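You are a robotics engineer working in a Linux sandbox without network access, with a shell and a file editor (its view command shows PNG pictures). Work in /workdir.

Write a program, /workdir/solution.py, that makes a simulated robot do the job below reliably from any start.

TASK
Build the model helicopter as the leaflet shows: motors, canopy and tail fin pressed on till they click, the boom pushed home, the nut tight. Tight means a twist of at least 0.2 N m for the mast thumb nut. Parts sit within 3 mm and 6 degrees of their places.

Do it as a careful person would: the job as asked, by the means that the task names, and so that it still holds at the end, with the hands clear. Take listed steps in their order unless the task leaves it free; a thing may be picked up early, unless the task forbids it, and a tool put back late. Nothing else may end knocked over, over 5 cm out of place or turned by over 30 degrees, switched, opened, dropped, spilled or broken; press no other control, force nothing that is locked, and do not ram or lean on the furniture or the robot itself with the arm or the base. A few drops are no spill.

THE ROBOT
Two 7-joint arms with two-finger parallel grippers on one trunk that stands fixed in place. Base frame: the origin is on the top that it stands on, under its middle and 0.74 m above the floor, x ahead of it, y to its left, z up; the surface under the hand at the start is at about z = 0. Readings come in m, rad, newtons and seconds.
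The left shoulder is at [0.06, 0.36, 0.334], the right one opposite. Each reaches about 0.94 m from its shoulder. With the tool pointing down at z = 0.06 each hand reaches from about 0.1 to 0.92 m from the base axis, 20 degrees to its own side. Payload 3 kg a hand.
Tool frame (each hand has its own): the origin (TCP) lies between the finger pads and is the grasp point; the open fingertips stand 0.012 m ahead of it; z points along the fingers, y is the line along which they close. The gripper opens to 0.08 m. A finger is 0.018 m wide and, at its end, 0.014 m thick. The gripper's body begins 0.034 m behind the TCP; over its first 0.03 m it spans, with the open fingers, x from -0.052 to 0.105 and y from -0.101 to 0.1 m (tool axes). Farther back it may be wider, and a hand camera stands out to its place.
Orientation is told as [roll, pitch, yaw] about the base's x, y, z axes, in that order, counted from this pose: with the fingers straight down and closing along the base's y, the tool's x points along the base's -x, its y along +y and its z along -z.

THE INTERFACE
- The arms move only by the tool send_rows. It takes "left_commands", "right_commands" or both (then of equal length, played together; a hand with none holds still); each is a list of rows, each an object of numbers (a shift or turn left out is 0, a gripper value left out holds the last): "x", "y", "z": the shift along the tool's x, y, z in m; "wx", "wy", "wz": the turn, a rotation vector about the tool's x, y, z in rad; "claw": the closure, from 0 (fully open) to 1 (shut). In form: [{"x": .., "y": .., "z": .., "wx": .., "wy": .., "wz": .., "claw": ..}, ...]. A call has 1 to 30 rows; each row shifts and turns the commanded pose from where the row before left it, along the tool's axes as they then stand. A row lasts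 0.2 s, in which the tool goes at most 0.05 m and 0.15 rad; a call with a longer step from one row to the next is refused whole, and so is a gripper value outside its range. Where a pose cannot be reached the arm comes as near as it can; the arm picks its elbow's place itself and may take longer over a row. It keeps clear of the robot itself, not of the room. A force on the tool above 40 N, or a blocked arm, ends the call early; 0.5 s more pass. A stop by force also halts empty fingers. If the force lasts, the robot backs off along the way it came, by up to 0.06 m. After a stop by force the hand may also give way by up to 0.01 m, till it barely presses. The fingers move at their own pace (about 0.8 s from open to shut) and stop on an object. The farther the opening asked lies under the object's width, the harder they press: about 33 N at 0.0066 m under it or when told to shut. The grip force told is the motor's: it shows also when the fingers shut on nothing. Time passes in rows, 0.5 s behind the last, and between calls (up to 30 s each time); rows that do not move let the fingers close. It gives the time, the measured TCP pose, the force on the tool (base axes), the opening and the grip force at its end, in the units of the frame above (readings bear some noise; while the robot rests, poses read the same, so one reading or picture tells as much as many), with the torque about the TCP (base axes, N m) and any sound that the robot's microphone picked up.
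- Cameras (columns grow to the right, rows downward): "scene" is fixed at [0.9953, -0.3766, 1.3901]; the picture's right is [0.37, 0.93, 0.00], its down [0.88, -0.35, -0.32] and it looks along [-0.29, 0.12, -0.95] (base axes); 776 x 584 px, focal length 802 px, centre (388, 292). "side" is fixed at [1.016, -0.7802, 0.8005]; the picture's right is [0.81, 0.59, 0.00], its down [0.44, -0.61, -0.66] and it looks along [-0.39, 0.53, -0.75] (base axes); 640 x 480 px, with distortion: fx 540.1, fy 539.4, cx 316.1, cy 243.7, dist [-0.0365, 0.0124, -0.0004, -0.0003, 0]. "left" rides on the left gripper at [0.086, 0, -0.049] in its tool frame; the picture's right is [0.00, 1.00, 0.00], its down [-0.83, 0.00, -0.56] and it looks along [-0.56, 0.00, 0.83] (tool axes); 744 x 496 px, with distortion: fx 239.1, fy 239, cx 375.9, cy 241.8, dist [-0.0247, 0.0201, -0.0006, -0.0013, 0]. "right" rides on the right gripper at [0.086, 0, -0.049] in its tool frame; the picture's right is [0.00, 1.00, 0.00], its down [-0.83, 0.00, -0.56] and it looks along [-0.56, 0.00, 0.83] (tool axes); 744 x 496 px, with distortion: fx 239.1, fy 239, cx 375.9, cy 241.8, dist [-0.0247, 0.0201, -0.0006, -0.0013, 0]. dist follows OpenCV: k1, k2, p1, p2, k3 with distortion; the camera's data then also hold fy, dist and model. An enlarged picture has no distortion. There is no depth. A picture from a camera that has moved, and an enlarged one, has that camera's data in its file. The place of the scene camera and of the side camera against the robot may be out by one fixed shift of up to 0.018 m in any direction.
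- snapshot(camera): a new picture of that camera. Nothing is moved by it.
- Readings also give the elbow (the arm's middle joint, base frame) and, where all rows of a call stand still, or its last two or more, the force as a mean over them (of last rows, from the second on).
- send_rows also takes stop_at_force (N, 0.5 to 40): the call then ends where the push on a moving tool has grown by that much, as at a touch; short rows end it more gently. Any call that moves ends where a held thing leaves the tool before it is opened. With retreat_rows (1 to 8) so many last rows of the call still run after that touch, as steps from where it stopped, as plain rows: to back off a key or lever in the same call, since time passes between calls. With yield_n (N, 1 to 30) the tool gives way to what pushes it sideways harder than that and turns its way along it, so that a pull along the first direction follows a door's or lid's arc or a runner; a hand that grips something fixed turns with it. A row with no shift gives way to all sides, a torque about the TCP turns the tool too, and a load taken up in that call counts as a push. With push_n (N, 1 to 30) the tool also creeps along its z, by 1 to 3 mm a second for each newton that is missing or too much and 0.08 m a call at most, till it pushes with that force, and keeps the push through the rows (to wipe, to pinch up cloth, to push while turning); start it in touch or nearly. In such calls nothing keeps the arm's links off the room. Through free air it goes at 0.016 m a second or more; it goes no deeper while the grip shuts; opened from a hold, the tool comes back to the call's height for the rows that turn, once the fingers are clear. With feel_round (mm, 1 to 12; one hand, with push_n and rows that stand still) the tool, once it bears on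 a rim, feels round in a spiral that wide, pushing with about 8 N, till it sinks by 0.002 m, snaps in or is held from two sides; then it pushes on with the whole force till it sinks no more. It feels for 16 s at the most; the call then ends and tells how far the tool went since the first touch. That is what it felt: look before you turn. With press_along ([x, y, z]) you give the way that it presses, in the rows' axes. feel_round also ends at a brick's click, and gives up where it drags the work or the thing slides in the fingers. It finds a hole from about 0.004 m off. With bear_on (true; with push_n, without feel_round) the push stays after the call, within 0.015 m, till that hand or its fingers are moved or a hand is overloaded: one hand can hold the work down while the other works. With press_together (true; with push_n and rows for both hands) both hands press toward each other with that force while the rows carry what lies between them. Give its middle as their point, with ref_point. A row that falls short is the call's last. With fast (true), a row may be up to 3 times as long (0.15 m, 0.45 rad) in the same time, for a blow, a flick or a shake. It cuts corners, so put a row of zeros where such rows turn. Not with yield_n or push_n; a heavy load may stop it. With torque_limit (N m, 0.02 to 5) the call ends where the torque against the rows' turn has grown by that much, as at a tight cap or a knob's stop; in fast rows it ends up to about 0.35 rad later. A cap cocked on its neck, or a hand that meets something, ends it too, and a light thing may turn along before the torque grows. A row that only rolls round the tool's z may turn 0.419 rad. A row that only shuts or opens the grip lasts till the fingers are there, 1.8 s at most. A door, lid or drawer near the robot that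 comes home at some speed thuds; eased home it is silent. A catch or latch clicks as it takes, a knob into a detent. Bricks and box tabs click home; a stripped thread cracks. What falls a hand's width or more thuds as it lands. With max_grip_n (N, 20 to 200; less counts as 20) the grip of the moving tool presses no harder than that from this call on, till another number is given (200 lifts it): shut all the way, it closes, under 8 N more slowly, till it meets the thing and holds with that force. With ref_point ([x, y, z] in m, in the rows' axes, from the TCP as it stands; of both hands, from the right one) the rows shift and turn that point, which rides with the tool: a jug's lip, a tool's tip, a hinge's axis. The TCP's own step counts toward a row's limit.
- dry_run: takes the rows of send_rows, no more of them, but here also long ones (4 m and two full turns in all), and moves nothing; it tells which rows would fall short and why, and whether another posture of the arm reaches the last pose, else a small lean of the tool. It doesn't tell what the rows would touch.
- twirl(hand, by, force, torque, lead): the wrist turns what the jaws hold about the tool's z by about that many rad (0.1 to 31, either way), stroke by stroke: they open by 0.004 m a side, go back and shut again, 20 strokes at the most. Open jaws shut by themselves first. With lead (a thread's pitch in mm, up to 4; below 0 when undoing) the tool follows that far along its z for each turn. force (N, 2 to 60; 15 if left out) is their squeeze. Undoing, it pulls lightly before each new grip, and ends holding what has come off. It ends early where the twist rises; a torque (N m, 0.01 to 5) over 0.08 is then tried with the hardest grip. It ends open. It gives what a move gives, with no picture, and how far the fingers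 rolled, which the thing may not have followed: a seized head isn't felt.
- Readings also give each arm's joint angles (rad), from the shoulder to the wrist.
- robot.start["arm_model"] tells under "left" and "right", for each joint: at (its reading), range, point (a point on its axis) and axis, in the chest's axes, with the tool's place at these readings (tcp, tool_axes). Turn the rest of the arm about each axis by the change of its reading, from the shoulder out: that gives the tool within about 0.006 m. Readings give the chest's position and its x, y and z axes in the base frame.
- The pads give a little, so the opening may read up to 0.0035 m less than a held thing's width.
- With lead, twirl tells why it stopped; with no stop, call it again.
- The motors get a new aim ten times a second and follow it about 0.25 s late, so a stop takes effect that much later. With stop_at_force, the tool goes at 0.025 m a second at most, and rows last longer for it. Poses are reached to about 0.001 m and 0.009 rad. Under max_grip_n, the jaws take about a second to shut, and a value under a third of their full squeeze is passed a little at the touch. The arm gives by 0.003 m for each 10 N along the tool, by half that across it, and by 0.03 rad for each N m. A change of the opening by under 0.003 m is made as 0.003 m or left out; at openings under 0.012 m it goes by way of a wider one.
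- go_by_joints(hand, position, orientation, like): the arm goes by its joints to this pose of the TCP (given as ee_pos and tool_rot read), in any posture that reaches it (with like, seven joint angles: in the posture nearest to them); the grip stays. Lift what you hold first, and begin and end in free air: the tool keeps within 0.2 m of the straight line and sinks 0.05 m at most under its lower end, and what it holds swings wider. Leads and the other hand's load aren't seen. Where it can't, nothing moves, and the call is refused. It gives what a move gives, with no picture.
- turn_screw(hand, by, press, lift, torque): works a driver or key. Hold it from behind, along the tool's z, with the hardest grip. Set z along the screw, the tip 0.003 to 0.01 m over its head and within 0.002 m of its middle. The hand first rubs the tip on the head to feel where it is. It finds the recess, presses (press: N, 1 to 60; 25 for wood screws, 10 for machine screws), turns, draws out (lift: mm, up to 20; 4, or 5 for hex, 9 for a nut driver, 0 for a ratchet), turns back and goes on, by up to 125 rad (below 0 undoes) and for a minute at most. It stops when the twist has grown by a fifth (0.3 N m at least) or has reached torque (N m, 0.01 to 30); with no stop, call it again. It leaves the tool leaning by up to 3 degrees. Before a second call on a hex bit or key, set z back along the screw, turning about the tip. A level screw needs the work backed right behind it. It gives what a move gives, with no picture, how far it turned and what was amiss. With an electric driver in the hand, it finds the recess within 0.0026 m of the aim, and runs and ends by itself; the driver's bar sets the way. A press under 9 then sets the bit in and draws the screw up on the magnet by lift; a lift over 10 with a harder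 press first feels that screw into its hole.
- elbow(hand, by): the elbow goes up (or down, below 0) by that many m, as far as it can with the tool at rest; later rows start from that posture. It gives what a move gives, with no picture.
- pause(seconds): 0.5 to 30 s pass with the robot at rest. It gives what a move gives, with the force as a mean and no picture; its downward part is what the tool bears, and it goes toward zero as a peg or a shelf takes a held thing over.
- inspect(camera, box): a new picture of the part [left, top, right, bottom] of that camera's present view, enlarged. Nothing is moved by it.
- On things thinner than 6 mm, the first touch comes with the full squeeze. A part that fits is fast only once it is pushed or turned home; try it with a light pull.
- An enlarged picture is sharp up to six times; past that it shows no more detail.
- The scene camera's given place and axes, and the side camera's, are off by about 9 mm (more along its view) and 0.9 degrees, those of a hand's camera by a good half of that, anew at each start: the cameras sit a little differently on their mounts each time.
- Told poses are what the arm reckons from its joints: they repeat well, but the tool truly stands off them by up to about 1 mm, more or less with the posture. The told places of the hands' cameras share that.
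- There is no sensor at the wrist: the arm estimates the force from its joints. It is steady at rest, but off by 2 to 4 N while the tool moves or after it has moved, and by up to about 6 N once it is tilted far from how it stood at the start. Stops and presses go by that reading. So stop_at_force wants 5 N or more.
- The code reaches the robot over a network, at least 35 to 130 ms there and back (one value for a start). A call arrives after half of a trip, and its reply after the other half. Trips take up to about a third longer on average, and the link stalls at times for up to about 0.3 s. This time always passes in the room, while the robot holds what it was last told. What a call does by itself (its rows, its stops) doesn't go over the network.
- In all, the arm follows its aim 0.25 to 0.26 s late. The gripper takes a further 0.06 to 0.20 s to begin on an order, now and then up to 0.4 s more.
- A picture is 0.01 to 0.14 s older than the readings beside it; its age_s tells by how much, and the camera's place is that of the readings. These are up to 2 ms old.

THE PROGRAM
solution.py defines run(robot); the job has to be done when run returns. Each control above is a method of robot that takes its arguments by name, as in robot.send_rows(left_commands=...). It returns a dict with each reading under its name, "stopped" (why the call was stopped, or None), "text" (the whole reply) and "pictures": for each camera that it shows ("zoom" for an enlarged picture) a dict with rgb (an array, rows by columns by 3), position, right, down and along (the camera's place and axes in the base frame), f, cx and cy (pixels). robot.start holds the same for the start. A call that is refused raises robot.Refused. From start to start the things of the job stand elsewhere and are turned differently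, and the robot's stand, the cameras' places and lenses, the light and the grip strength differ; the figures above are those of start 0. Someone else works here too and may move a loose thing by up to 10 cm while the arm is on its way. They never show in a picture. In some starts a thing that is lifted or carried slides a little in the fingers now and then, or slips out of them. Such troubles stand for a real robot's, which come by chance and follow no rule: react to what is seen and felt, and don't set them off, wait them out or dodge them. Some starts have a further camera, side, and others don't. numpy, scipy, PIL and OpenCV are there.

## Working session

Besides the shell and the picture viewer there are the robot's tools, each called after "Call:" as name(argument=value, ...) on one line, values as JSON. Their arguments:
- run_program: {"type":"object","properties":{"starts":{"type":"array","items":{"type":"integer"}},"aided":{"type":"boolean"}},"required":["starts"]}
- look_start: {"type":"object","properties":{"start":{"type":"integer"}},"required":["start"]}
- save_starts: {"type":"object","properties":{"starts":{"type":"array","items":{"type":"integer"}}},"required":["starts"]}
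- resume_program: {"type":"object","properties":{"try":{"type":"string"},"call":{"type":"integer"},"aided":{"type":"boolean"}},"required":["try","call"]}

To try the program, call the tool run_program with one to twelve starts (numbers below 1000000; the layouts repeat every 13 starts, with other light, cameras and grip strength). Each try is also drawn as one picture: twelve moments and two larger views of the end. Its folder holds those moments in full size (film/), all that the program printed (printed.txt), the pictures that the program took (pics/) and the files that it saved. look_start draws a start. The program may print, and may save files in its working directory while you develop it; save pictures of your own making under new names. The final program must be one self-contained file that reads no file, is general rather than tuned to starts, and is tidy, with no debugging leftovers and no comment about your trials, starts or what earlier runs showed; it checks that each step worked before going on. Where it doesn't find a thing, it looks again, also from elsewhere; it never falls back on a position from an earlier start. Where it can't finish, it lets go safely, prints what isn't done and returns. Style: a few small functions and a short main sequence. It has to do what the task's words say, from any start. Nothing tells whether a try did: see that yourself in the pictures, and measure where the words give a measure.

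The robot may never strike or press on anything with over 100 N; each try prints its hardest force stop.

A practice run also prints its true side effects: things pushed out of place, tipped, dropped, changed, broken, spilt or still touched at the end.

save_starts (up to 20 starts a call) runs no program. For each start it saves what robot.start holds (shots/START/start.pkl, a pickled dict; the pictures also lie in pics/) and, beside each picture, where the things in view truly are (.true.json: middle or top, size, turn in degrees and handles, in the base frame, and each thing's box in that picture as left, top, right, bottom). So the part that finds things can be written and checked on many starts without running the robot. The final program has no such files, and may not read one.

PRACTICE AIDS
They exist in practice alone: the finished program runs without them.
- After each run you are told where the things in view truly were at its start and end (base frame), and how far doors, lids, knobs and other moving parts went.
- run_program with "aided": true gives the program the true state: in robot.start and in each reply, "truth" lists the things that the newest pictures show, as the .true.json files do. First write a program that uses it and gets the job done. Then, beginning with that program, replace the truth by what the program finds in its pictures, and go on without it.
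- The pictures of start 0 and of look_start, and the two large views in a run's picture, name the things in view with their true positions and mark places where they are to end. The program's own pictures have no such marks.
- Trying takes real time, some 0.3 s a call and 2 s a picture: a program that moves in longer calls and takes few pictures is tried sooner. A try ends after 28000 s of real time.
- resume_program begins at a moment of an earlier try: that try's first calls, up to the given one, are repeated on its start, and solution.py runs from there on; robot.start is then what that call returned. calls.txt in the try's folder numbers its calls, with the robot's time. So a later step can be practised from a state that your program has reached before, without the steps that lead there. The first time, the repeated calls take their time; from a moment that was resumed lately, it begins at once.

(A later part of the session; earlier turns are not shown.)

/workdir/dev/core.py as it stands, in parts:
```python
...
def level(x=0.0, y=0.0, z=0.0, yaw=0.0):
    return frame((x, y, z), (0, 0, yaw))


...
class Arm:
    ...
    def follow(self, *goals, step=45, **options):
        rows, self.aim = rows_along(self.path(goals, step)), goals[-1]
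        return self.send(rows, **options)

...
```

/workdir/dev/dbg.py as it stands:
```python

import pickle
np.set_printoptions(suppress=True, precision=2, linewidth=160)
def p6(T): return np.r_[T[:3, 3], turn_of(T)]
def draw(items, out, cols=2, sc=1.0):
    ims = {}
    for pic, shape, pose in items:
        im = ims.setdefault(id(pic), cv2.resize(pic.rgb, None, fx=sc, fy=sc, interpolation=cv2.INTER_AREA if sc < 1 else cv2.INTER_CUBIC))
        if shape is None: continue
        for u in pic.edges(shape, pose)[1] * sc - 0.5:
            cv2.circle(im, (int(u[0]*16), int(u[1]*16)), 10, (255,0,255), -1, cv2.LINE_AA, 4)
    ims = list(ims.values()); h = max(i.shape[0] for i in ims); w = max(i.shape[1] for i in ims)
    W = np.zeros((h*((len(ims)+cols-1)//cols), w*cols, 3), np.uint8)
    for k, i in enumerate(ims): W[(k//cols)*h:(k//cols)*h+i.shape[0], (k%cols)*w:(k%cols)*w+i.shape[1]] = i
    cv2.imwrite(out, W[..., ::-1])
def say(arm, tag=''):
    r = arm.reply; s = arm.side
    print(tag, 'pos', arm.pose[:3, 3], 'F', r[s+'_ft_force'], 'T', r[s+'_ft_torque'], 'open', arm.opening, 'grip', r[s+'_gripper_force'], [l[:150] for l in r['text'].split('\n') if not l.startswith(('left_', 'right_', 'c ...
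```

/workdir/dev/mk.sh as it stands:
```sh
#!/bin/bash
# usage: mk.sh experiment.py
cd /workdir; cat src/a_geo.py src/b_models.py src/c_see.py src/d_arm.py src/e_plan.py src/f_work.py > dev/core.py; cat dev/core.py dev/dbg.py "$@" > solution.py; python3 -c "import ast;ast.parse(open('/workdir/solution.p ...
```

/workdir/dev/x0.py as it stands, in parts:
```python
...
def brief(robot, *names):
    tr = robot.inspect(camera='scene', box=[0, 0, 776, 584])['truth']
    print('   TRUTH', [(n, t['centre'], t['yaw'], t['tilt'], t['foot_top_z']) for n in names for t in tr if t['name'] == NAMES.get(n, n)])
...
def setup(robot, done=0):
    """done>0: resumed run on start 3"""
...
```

View /workdir/m.png

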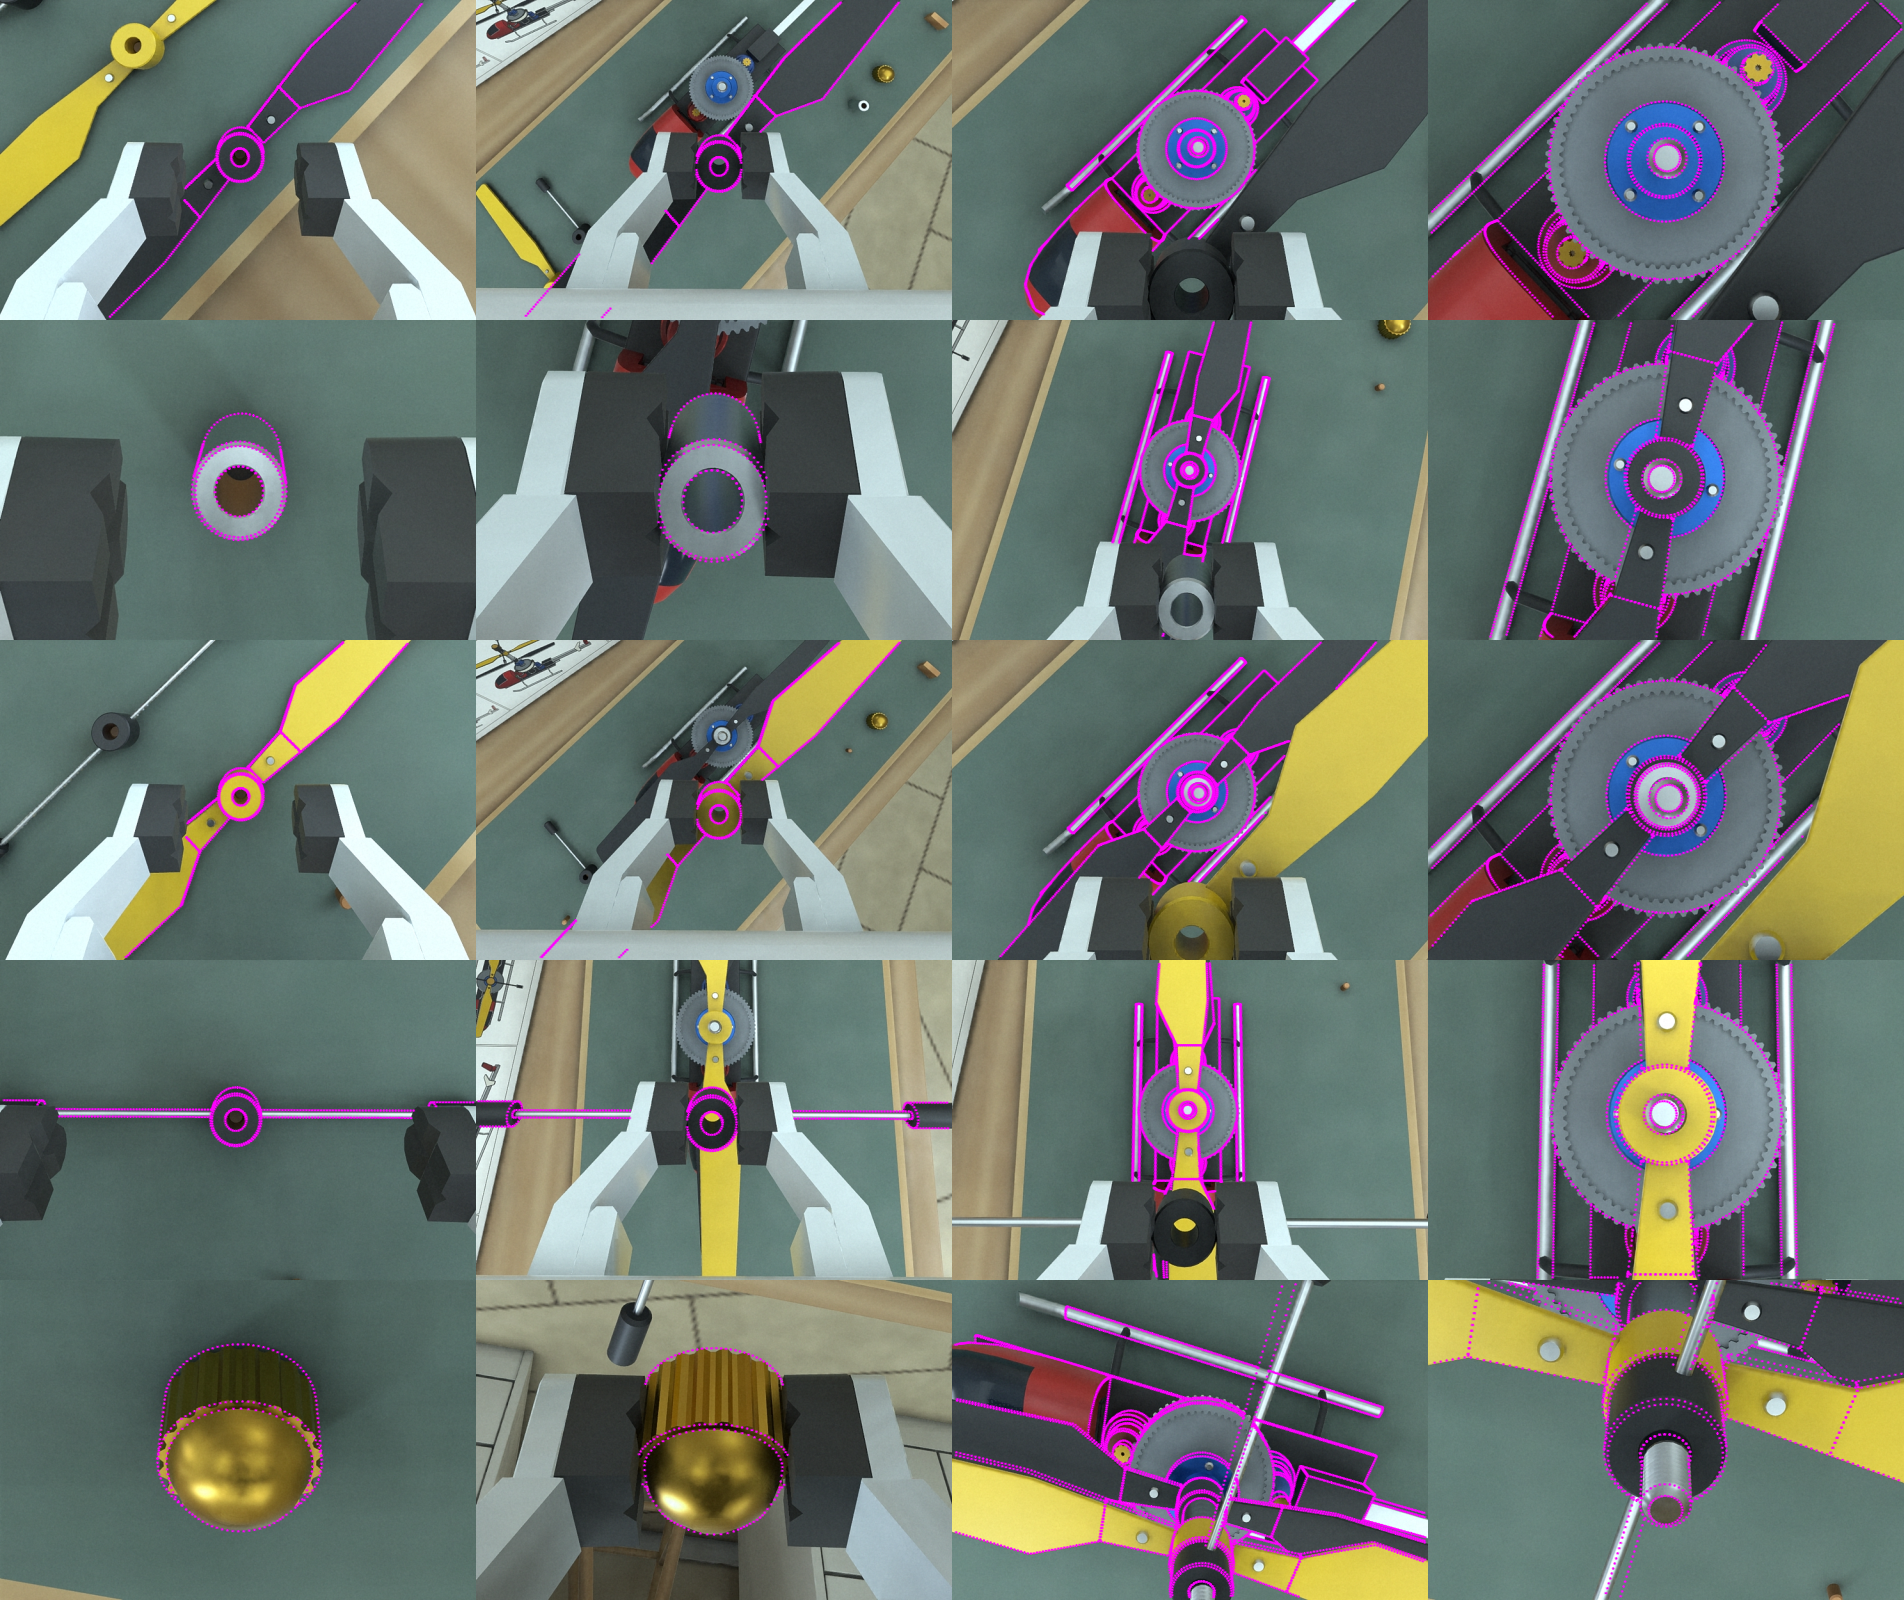

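```bash
cd /workdir; sed "s/'stops so far: 1, the hardest at 80 N'//" runs/015_start3/printed.txt | cut -c1-200 | sed -n 62,68p
cat > dev/x9.py <<'EOF'
def run(robot):
    b, L, R = setup(robot, 13)
    R.follow(level(1.2, 0, 0) @ R.aim); say(R)
    R.follow(level(z=-14) @ R.aim, step=1, stop_at_force=7); say(R, 'down')
    brief(robot, 'nut', 'chassis', 'balance bar')
    for i in range(4):
        R.reply = robot.twirl(hand='right', by=6.28, lead=1.0, torque=0.25); print(R.reply['text'].split('chest axes')[-1][60:], R.reply['clock']); say(R, 'twirl')
        print(R.reply['right_tool_rot'])
        brief(robot, 'nut', 'chassis', 'balance bar', 'yellow rotor')
EOF
dev/mk.sh dev/x0.py dev/x9.py
```

```text
settle 0 [ 0.12 -0.   -0.07] [-0.13 -0.28  0.01]
closed 164.0 pos [ 569.8 -441.3   29. ] F [0.4, -0.6, 0.5] T [0.0, -0.2, 0.05] open 14.9 grip 43.3 []
travel 180
measure in hand share 0.84 diff [ 0.37 -0.12  1.91 -0.01  1.16 -0.01] at [ 565.62 -234.14  244.52]
measure chassis share 0.71 diff [-0.42  0.27 -0.27  0.15  0.11  0.09] at [ 565.63 -205.66    8.31]
measure entry share 0.46 diff [ 0.08 -0.14 -0.03  0.    0.    0.  ] at [ 565.76 -205.59    8.28]
settle 0 [-0.28 -0.14  0.15] [ 0.06 -0.07 -0.05]
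```

Call:
resume_program(try="runs/015_start3", call=372, aided=true)

```text
start 3: the program ran to its end; ended at 573 s after 12 calls; force stops 0; side effects: none; picture: runs/016_start3/film.png
truly, at the start (base frame, m): helicopter chassis middle [0.56, -0.211, 0.104], turned 90.0 degrees; flight battery middle [0.48, -0.365, 0.019], turned 94.0 degrees; white main gear middle [0.505, 0.202, 0.016], turned 90.0 degrees; grey main gear middle [0.608, 0.202, 0.016], turned 90.0 degrees; swash plate middle [0.7, -0.16, 0.016], turned 90.0 degrees; mast sleeve middle [0.7, -0.1, 0.022], turned 90.0 degrees; black rotor middle [0.59, -0.558, 0.017], turned -180.0 degrees; yellow rotor middle [0.59, -0.498, 0.017], turned -180.0 degrees; balance bar middle [0.57, -0.442, 0.016], turned 90.0 degrees; tail boom middle [0.705, 0.125, 0.03], turned 90.0 degrees; red motor middle [0.7, -0.28, 0.026], turned 90.0 degrees; blue motor middle [0.7, -0.225, 0.033], turned 90.0 degrees; helicopter canopy middle [0.69, -0.368, 0.031], turned 90.0 degrees; mast thumb nut middle [0.7, -0.045, 0.019], turned 90.0 degrees; tail fin middle [0.625, 0.111, 0.03], turned 90.0 degrees; helicopter project board middle [0.59, -0.17, 0.011], turned 90.0 degrees
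truly, at the end (base frame, m): helicopter chassis middle [0.57, -0.222, 0.104], turned 83.0 degrees; white main gear middle [0.571, -0.211, 0.078], turned -24.0 degrees; grey main gear middle [0.571, -0.211, 0.092], turned 156.0 degrees; swash plate middle [0.571, -0.211, 0.105], turned 83.0 degrees; mast sleeve middle [0.571, -0.211, 0.141], turned 84.0 degrees; black rotor middle [0.571, -0.211, 0.12], turned -90.0 degrees; yellow rotor middle [0.571, -0.211, 0.162], turned -95.0 degrees; balance bar middle [0.571, -0.211, 0.177], turned 83.0 degrees; tail boom middle [0.591, -0.062, 0.053], turned 82.0 degrees; red motor middle [0.566, -0.247, 0.059], turned 114.0 degrees; blue motor middle [0.576, -0.175, 0.065], turned -143.0 degrees; helicopter canopy middle [0.559, -0.303, 0.063], turned 83.0 degrees; mast thumb nut middle [0.571, -0.211, 0.198], turned 91.0 degrees; tail fin middle [0.603, 0.029, 0.074], turned 81.0 degrees; helicopter project board middle [0.59, -0.17, 0.011], turned 90.0 degrees; helicopter leaflet middle [0.264, -0.252, 0.133], turned 82.0 degrees
tops so far: 1, the hardest at 80 N', "stopped in row 13 (right hand): the force on the tool changed by as much as was asked; the commanded pose now lies on the row's line, as far along as "]
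   TRUTH [('nut', [0.568, -0.206, 0.202], 90.0, 0, [0.192, 0.212]), ('chassis', [0.568, -0.217, 0.104], 90.0, 0, [0.009, 0.198]), ('balance bar', [0.568, -0.206, 0.177], 90.0, 0, [0.17, 0.184])]
so far: 1, the hardest at 80 N
fingers rolled: 6.283
strokes: 4 487.3
twirl pos [ 567.  -206.3  203.9] F [-0.8, 0.0, 0.4] T [-0.12, -0.22, -0.09] open 32.9 grip 0.1 ['stops so far: 1, the hardest at 80 N', 'fingers rolled: 6.283', 'strokes: 4']
[-0.007, -0.018, 0.263]
   TRUTH [('nut', [0.568, -0.206, 0.201], 90.0, 0, [0.191, 0.211]), ('chassis', [0.568, -0.217, 0.104], 90.0, 0, [0.009, 0.198]), ('balance bar', [0.569, -0.206, 0.177], 90.0, 0, [0.17, 0.184]), ('yellow rotor', [0.569, -0.206, 0.162], -88.0, 0, [0.154, 0.17])]
so far: 1, the hardest at 80 N
fingers rolled: 6.283
strokes: 4 516.3
twirl pos [ 566.9 -206.8  203.3] F [0.2, 2.1, 0.0] T [-0.12, -0.05, -0.07] open 32.9 grip 0.0 ['stops so far: 1, the hardest at 80 N', 'fingers rolled: 6.283', 'strokes: 4']
[-0.014, -0.017, 0.267]
   TRUTH [('nut', [0.569, -0.207, 0.2], 90.0, 0, [0.19, 0.21]), ('chassis', [0.569, -0.218, 0.104], 89.0, 0, [0.009, 0.198]), ('balance bar', [0.569, -0.207, 0.177], 89.0, 0, [0.17, 0.184]), ('yellow rotor', [0.569, -0.207, 0.162], -89.0, 0, [0.154, 0.17])]
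so far: 1, the hardest at 80 N
fingers rolled: 6.283
strokes: 4 544.2
twirl pos [ 566.9 -207.9  202.8] F [1.2, 0.8, 0.7] T [-0.1, 0.03, -0.07] open 32.9 grip 0.0 ['stops so far: 1, the hardest at 80 N', 'fingers rolled: 6.283', 'strokes: 4']
[-0.014, -0.018, 0.272]
   TRUTH [('nut', [0.57, -0.208, 0.199], 91.0, 0, [0.189, 0.209]), ('chassis', [0.57, -0.219, 0.104], 87.0, 0, [0.009, 0.198]), ('balance bar', [0.571, -0.208, 0.177], 86.0, 0, [0.17, 0.184]), ('yellow rotor', [0.571, -0.208, 0.162], -91.0, 0, [0.154, 0.17])]
so far: 1, the hardest at 80 N
fingers rolled: 6.283
strokes: 4 572.5
twirl pos [ 567.4 -208.9  203.5] F [-1.1, -0.3, -0.1] T [0.18, -0.16, -0.03] open 32.9 grip 0.1 ['stops so far: 1, the hardest at 80 N', 'fingers rolled: 6.283', 'strokes: 4']
[-0.021, -0.019, 0.27]
   TRUTH [('nut', [0.571, -0.211, 0.198], 91.0, 0, [0.188, 0.208]), ('chassis', [0.57, -0.222, 0.104], 83.0, 0, [0.009, 0.198]), ('balance bar', [0.571, -0.211, 0.177], 83.0, 0, [0.17, 0.184]), ('yellow rotor', [0.571, -0.211, 0.162], -95.0, 0, [0.154, 0.17])]
```

```bash
cd /workdir; ls; ls src dev runs; wc -l src/*.py
```

```text
dev
m.png
m0.png
m1.png
pics
runs
shots
solution.py
src
start0
dev:
c1.py
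c2.py
c3.py
c4.py
c5.py
c6.py
c7.py
c8.py
c9.py
core.py
dbg.py
e1.py
e2.py
e3.py
e4.py
e5.py
geo.py
lib.py
mk.sh
mont.py
p_ch.pkl
p_ch2.pkl
p_f.pkl
show.py
t1.py
t2.py
t3.py
x0.py
x1.py
x2.py
x3.py
x4.py
x5.py
x6.py
x7.py
x8.py
x9.py

runs:
002_start3
003_start3
004_start3
005_start3
006_start3
007_start3
008_start3
009_start3
010_start3
011_start3
012_start3
013_start3
014_start3
015_start3
016_start3

src:
a_geo.py
b_models.py
c_see.py
d_arm.py
e_plan.py
f_work.py
  112 src/a_geo.py
  107 src/b_models.py
  105 src/c_see.py
  138 src/d_arm.py
   82 src/e_plan.py
   83 src/f_work.py
  627 total
```

```bash
cd /workdir; cat src/a_geo.py src/b_models.py
```

```text
"""Builds the model helicopter. Lengths are in mm, angles in degrees, forces in N."""
import functools
import itertools
from typing import NamedTuple

import cv2
import numpy as np
from numpy.linalg import inv, norm
from scipy.spatial.transform import Rotation


class Trouble(Exception):
    """A step did not work."""


# ---------------------------------------------------------------- geometry

def frame(place=(0, 0, 0), turn=(0, 0, 0)):
    """Pose from a place and a rotation vector."""
    pose = np.eye(4)
    pose[:3, :3] = Rotation.from_rotvec(turn, degrees=True).as_matrix()
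    pose[:3, 3] = place
    return pose


def level(x=0.0, y=0.0, z=0.0, yaw=0.0):
    return frame((x, y, z), (0, 0, yaw))


def turn_of(pose):
    return Rotation.from_matrix(pose[:3, :3]).as_rotvec(degrees=True)


def yaw_of(pose):
    return np.degrees(np.arctan2(pose[1, 0], pose[0, 0]))


def apply(pose, points):
    return np.asarray(points) @ pose[:3, :3].T + pose[:3, 3]


def unit(vectors):
    return vectors / (norm(vectors, axis=-1, keepdims=True) + 1e-12)


def lathe(profile, x=0, y=0, sides=32):
    """Upright body of revolution from (radius, height) pairs."""
    a = np.arange(sides) * 2 * np.pi / sides
    return np.array([np.c_[x + r * np.cos(a), y + r * np.sin(a), np.full(sides, z)] for r, z in profile])


def rod(profile, y=0, z=0):
    """Body of revolution along x from (radius, x) pairs."""
    return lathe(profile, y, z, 12)[..., [2, 0, 1]]


def disc(radius, z, x=0):
    return lathe([(radius, z), (radius, z + 0.02)], x)


def prism(outline, low, high, axis=2):
    return np.array([np.insert(np.array(outline, float), axis, end, axis=1) for end in (low, high)])


def box(x0, x1, y0, y1, z0, z1):
    return prism([(x0, y0), (x1, y0), (x1, y1), (x0, y1)], z0, z1)


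class Shape:
    """A union of convex bodies, each a stack of outlines, with points sampled along its edges."""

    def __init__(self, bodies, step=1.0):
        self.bodies, self.hulls, edges = bodies, [], []
        for corner in bodies:
            ahead, sides = np.roll(corner, -1, 1), corner.shape[1]
            caps = np.repeat(unit(np.cross(corner, ahead).sum(1))[:, None], sides, 1)
            walls = unit(np.cross(ahead[1:] - corner[:-1], corner[1:] - ahead[:-1]))
            normal = np.concatenate([caps[:1], walls, caps[-1:]])
            outward = np.concatenate([corner[:1], corner]) - corner.mean((0, 1))
            normal *= np.sign((outward * normal).sum(-1, keepdims=True))
            edges += [np.stack([corner, ahead, normal[:-1], normal[1:]], 2),
                      np.stack([corner[:-1], corner[1:], normal[1:-1], np.roll(normal[1:-1], 1, 1)], 2)]
            planes = normal.reshape(-1, 3)[sides - 1:1 - sides]
            self.hulls.append((planes, (corner.reshape(-1, 3) @ planes.T).max(0)))
        edges = np.concatenate([e.reshape(-1, 4, 3) for e in edges])
        counts = np.ceil((norm(edges[:, 1] - edges[:, 0], axis=1) - 0.1) / step).clip(0).astype(int)
        share = np.concatenate([(np.arange(n) + 0.5) / n for n in counts if n])[:, None]
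        edges = np.repeat(edges, counts, 0)
        self.points = edges[:, 0] * (1 - share) + edges[:, 1] * share
        self.tangents, self.faces = unit(edges[:, 1] - edges[:, 0]), edges[:, 2:]

    def distance(self, points):
        """How far the nearest of the points stays away."""
        return min((points @ planes.T - offsets).max(1).min() for planes, offsets in self.hulls)

    def hides(self, points, eye):
        hidden = np.zeros(len(points), bool)
        for planes, offsets in self.hulls:
            rate = (eye - points) @ planes.T
            cross = (offsets - 0.1 - points @ planes.T) / np.where(rate == 0, 1e-9, rate)
            hidden |= np.where(rate < 0, cross, 0).max(1) < np.where(rate >= 0, cross, 1).min(1).clip(max=1)
        return hidden

    def outline(self, pose, eye, others=()):
        """Points and tangents of the edges that show from the eye, with other (shape, pose) in the way."""
        facing = ((apply(inv(pose), eye) - self.points)[:, None] * self.faces).sum(2) > 0
        sharp = (self.faces[:, 0] * self.faces[:, 1]).sum(1) < 0.8
        shown = np.flatnonzero((facing[:, 0] != facing[:, 1]) | (sharp & facing[:, 0]))
        for shape, at in [(self, pose), *others]:
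            shown = shown[~shape.hides(apply(inv(at) @ pose, self.points[shown]), apply(inv(at), eye))]
        return apply(pose, self.points[shown]), self.tangents[shown] @ pose[:3, :3].T


# ---------------------------------------------------------------- the hand and the kit

CAMERA = frame((86, 0, -49)) @ frame(turn=(0, -34.23, 0)) @ level(yaw=90)


def fingers(opening):
    def section(x, y0, y1, z):
        return [(-x, y0, z), (x, y0, z), (x, y1, z), (-x, y1, z)]
    pad = [(-8.7, -5.7), (8.7, -5.7), (8.7, 9.7), (5.95, 11.86), (-5.95, 11.86), (-8.7, 9.7)]
    root = [(11.64, -33), (11.64, -24), (12.64, -23), (16.5, -23), (17.54, -24), (17.54, -33)]
    bodies = [prism(pad, 0, 9.53, 1), prism(pad, 9.53, 14.44, 1), prism(root, -10.41, 10.41, 0),
              np.array([section(8.7, 8.19, 15.74, -5.7), section(10.41, 17.54, 25.34, -22.68)]),
              box(-10.41, 10.41, 17.54, 25.33, -33, -22.68)]
    return [(body + (0, opening / 2, 0)) * (1, side, 1) for body in bodies for side in (1, -1)]


HAND = [box(-20, 20, -101, 101, -60, -34), box(-32, 32, -103, 103, -100, -60), box(-53, -30, -16, 16, -81, -46),
        prism([(92.7, -50.5), (107.9, -71), (89.1, -83), (74.2, -63.9)], -12.5, 12.5, 1),
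        prism([(78, -69.6), (82, -78), (30.7, -98), (27, -90)], -6, 6, 1),
        lathe([(46, -150), (46, -100)], sides=12), lathe([(90, -300), (135, -230), (135, -180), (70, -125)], sides=12)]


def hub(radius, height):
    return [lathe([(radius, 0), (radius, height - 0.5), (radius - 0.5, height)]), disc(3.3, height)]


def wheel(radius, height):
    return hub(9, 14) + [lathe([(radius, 0), (radius, height)])]


def motor(top):
    return [lathe([(9, 0), (9, 13.7)]), lathe([(9, 13.7), (9, 27.2), (8.2, 28)]), lathe([(4.2, top - 7), (4.2, top)])]


def rotor(hand):
    pieces = ([(9, 4.6), (30, 5.4), (30, -7), (9, -4.6)],
              [(30, 5.4), (50, 15), (143, 9), (148, -4), (145, -7), (52, -9.4), (30, -7)])
    return hub(9, 16) + [prism(np.array(piece) * (end, end * hand), 0.5, 3) for piece in pieces for end in (1, -1)]


def shell():
    a = np.radians(np.linspace(0, 180, 19))
    across, up = np.sign(np.cos(a)) * np.abs(np.cos(a)) ** 0.57, np.abs(np.sin(a)) ** 0.57
    sections = zip((0, 12, 24, 38, 52, 64, 74, 84), (24, 24.5, 24.5, 24, 23, 20.6, 15.7, 2.5),
                   (41.5, 42.6, 42, 39, 33, 28, 20, 4))
    return [np.array([np.c_[np.full(19, -x), width * across, height * up] for x, width, height in sections])]


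BODIES = {
    'chassis': [box(-112, 87, -24, 24, 28, 32), box(51, 87, -9.5, 9.5, 32, 51), box(87, 87.02, -5.1, 5.1, 36.3, 46.7),
                lathe([(11, 32), (9, 62)]), lathe([(3, 62), (3, 188), (2, 189)]),
                box(-101.3, -99.1, -15.1, 15.1, 32, 38), box(-53.7, -51.5, -15.1, 15.1, 32, 38),
                box(-101.3, -51.5, -15.1, -12.9, 32, 38), box(-101.3, -51.5, 12.9, 15.1, 32, 38),
                *(lathe([(12.5, 32), (12.5, 44)], x) for x in (-36, 36)), *(disc(10.5, 44, x) for x in (-36, 36)),
                *(rod([(2.6, -80), (2.6, 90)], y, 2.6) for y in (-42, 42))],
    'red motor': motor(35), 'blue motor': motor(48),
    'battery': [np.array([box(c - 22, 22 - c, c - 12, 12 - c, z, z)[0] for c, z in ((0, 0), (0, 19), (1, 20))])],
    'canopy': shell(),
    'white gear': wheel(31, 4), 'grey gear': wheel(31, 4), 'swash plate': wheel(15, 6), 'sleeve': hub(6.5, 26),
    'black rotor': rotor(-1), 'yellow rotor': rotor(1),
    'balance bar': hub(8, 14) + [rod([(1.2, -66), (1.2, 66)], 0, 4),
                                 *(rod([(4, 66 * end), (4, 82 * end), (2, 84 * end)], 0, 4) for end in (1, -1))],
    'boom': [box(0, 190, -4.9, 4.9, 0, 9.6), lathe([(2.5, 9.6), (2.5, 17), (1.5, 18)], 180),
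             *(prism([(127, 0), (145, 0), (153, 32 * end), (143, 32 * end)], 9.6, 11.6) for end in (1, -1))],
    'fin': [lathe([(7, 0), (7, 11)]), prism([(-7, 11), (8.5, 11), (19, 42), (8, 42)], -1.8, 1.8, 1)],
    'nut': [lathe([(11, 0), (11, 12.5)]), lathe([(9.8, 12.5), (9.2, 15.1), (7.5, 17.3), (4.9, 19), (1.7, 19.9)])],
}
SHAPES = {name: Shape(bodies) for name, bodies in BODIES.items()}

ANY = tuple(range(0, 360, 15))


class Step(NamedTuple):
    """How a part is held (in its own frame) and where it goes (in the chassis frame: x to the tail, z up the mast)."""
    name: str
    seat: np.ndarray
    depth: float                # from the first touch to the seat
    hold: tuple                 # the grasp point
    leans: tuple = (42,)
    headings: tuple = ANY       # of the hand against the part
    turns: tuple = ANY          # of the part against its seat
    clicks: bool = False


def on_mast(name, height, hold, **more):
    return Step(name, level(z=height), 189 - height, (0, 0, hold), **more)


STEPS = [
    Step('red motor', level(-36, 0, 32), 12, (0, 0, 27.5), (20, 30), clicks=True),
    Step('blue motor', level(36, 0, 32), 12, (0, 0, 27.5), (20, 30), clicks=True),
    Step('battery', level(-76.4, 0, 32), 6, (0, 0, 21), (15, 30, 45), (0, 90, 180, 270), (0,)),
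    Step('canopy', level(-50.5, 0, 32), 20, (-26, 0, 22), (0, 15, 30), (0, 180), (0,), True),
    on_mast('white gear', 62, 19), on_mast('grey gear', 76, 19), on_mast('swash plate', 90, 20.5),
    Step('boom', level(55, 0, 36.6), 32, (100, 0, 5), (0, 15), (0, 180), (0,)),
    Step('fin', level(235, 0, 46.2), 8, (0, 0, 14.5), (0, 15, 30), (0, 180), (0,), True),
    on_mast('black rotor', 104, 18.5, turns=(0, 180)), on_mast('sleeve', 120, 22),
    on_mast('yellow rotor', 146, 18.5, turns=(0, 180)), on_mast('balance bar', 162, 20, turns=(90, 270)),
    on_mast('nut', 176, 13.5, leans=(0,)),
]


def width_of(name, grip):
    """The part's width between the pads, with the tool at the given pose against it."""
    x, y, z = apply(inv(grip), SHAPES[name].points).T
    return np.ptp(y[(np.abs(x) < 8) & (z > -6) & (z < 10)])
```

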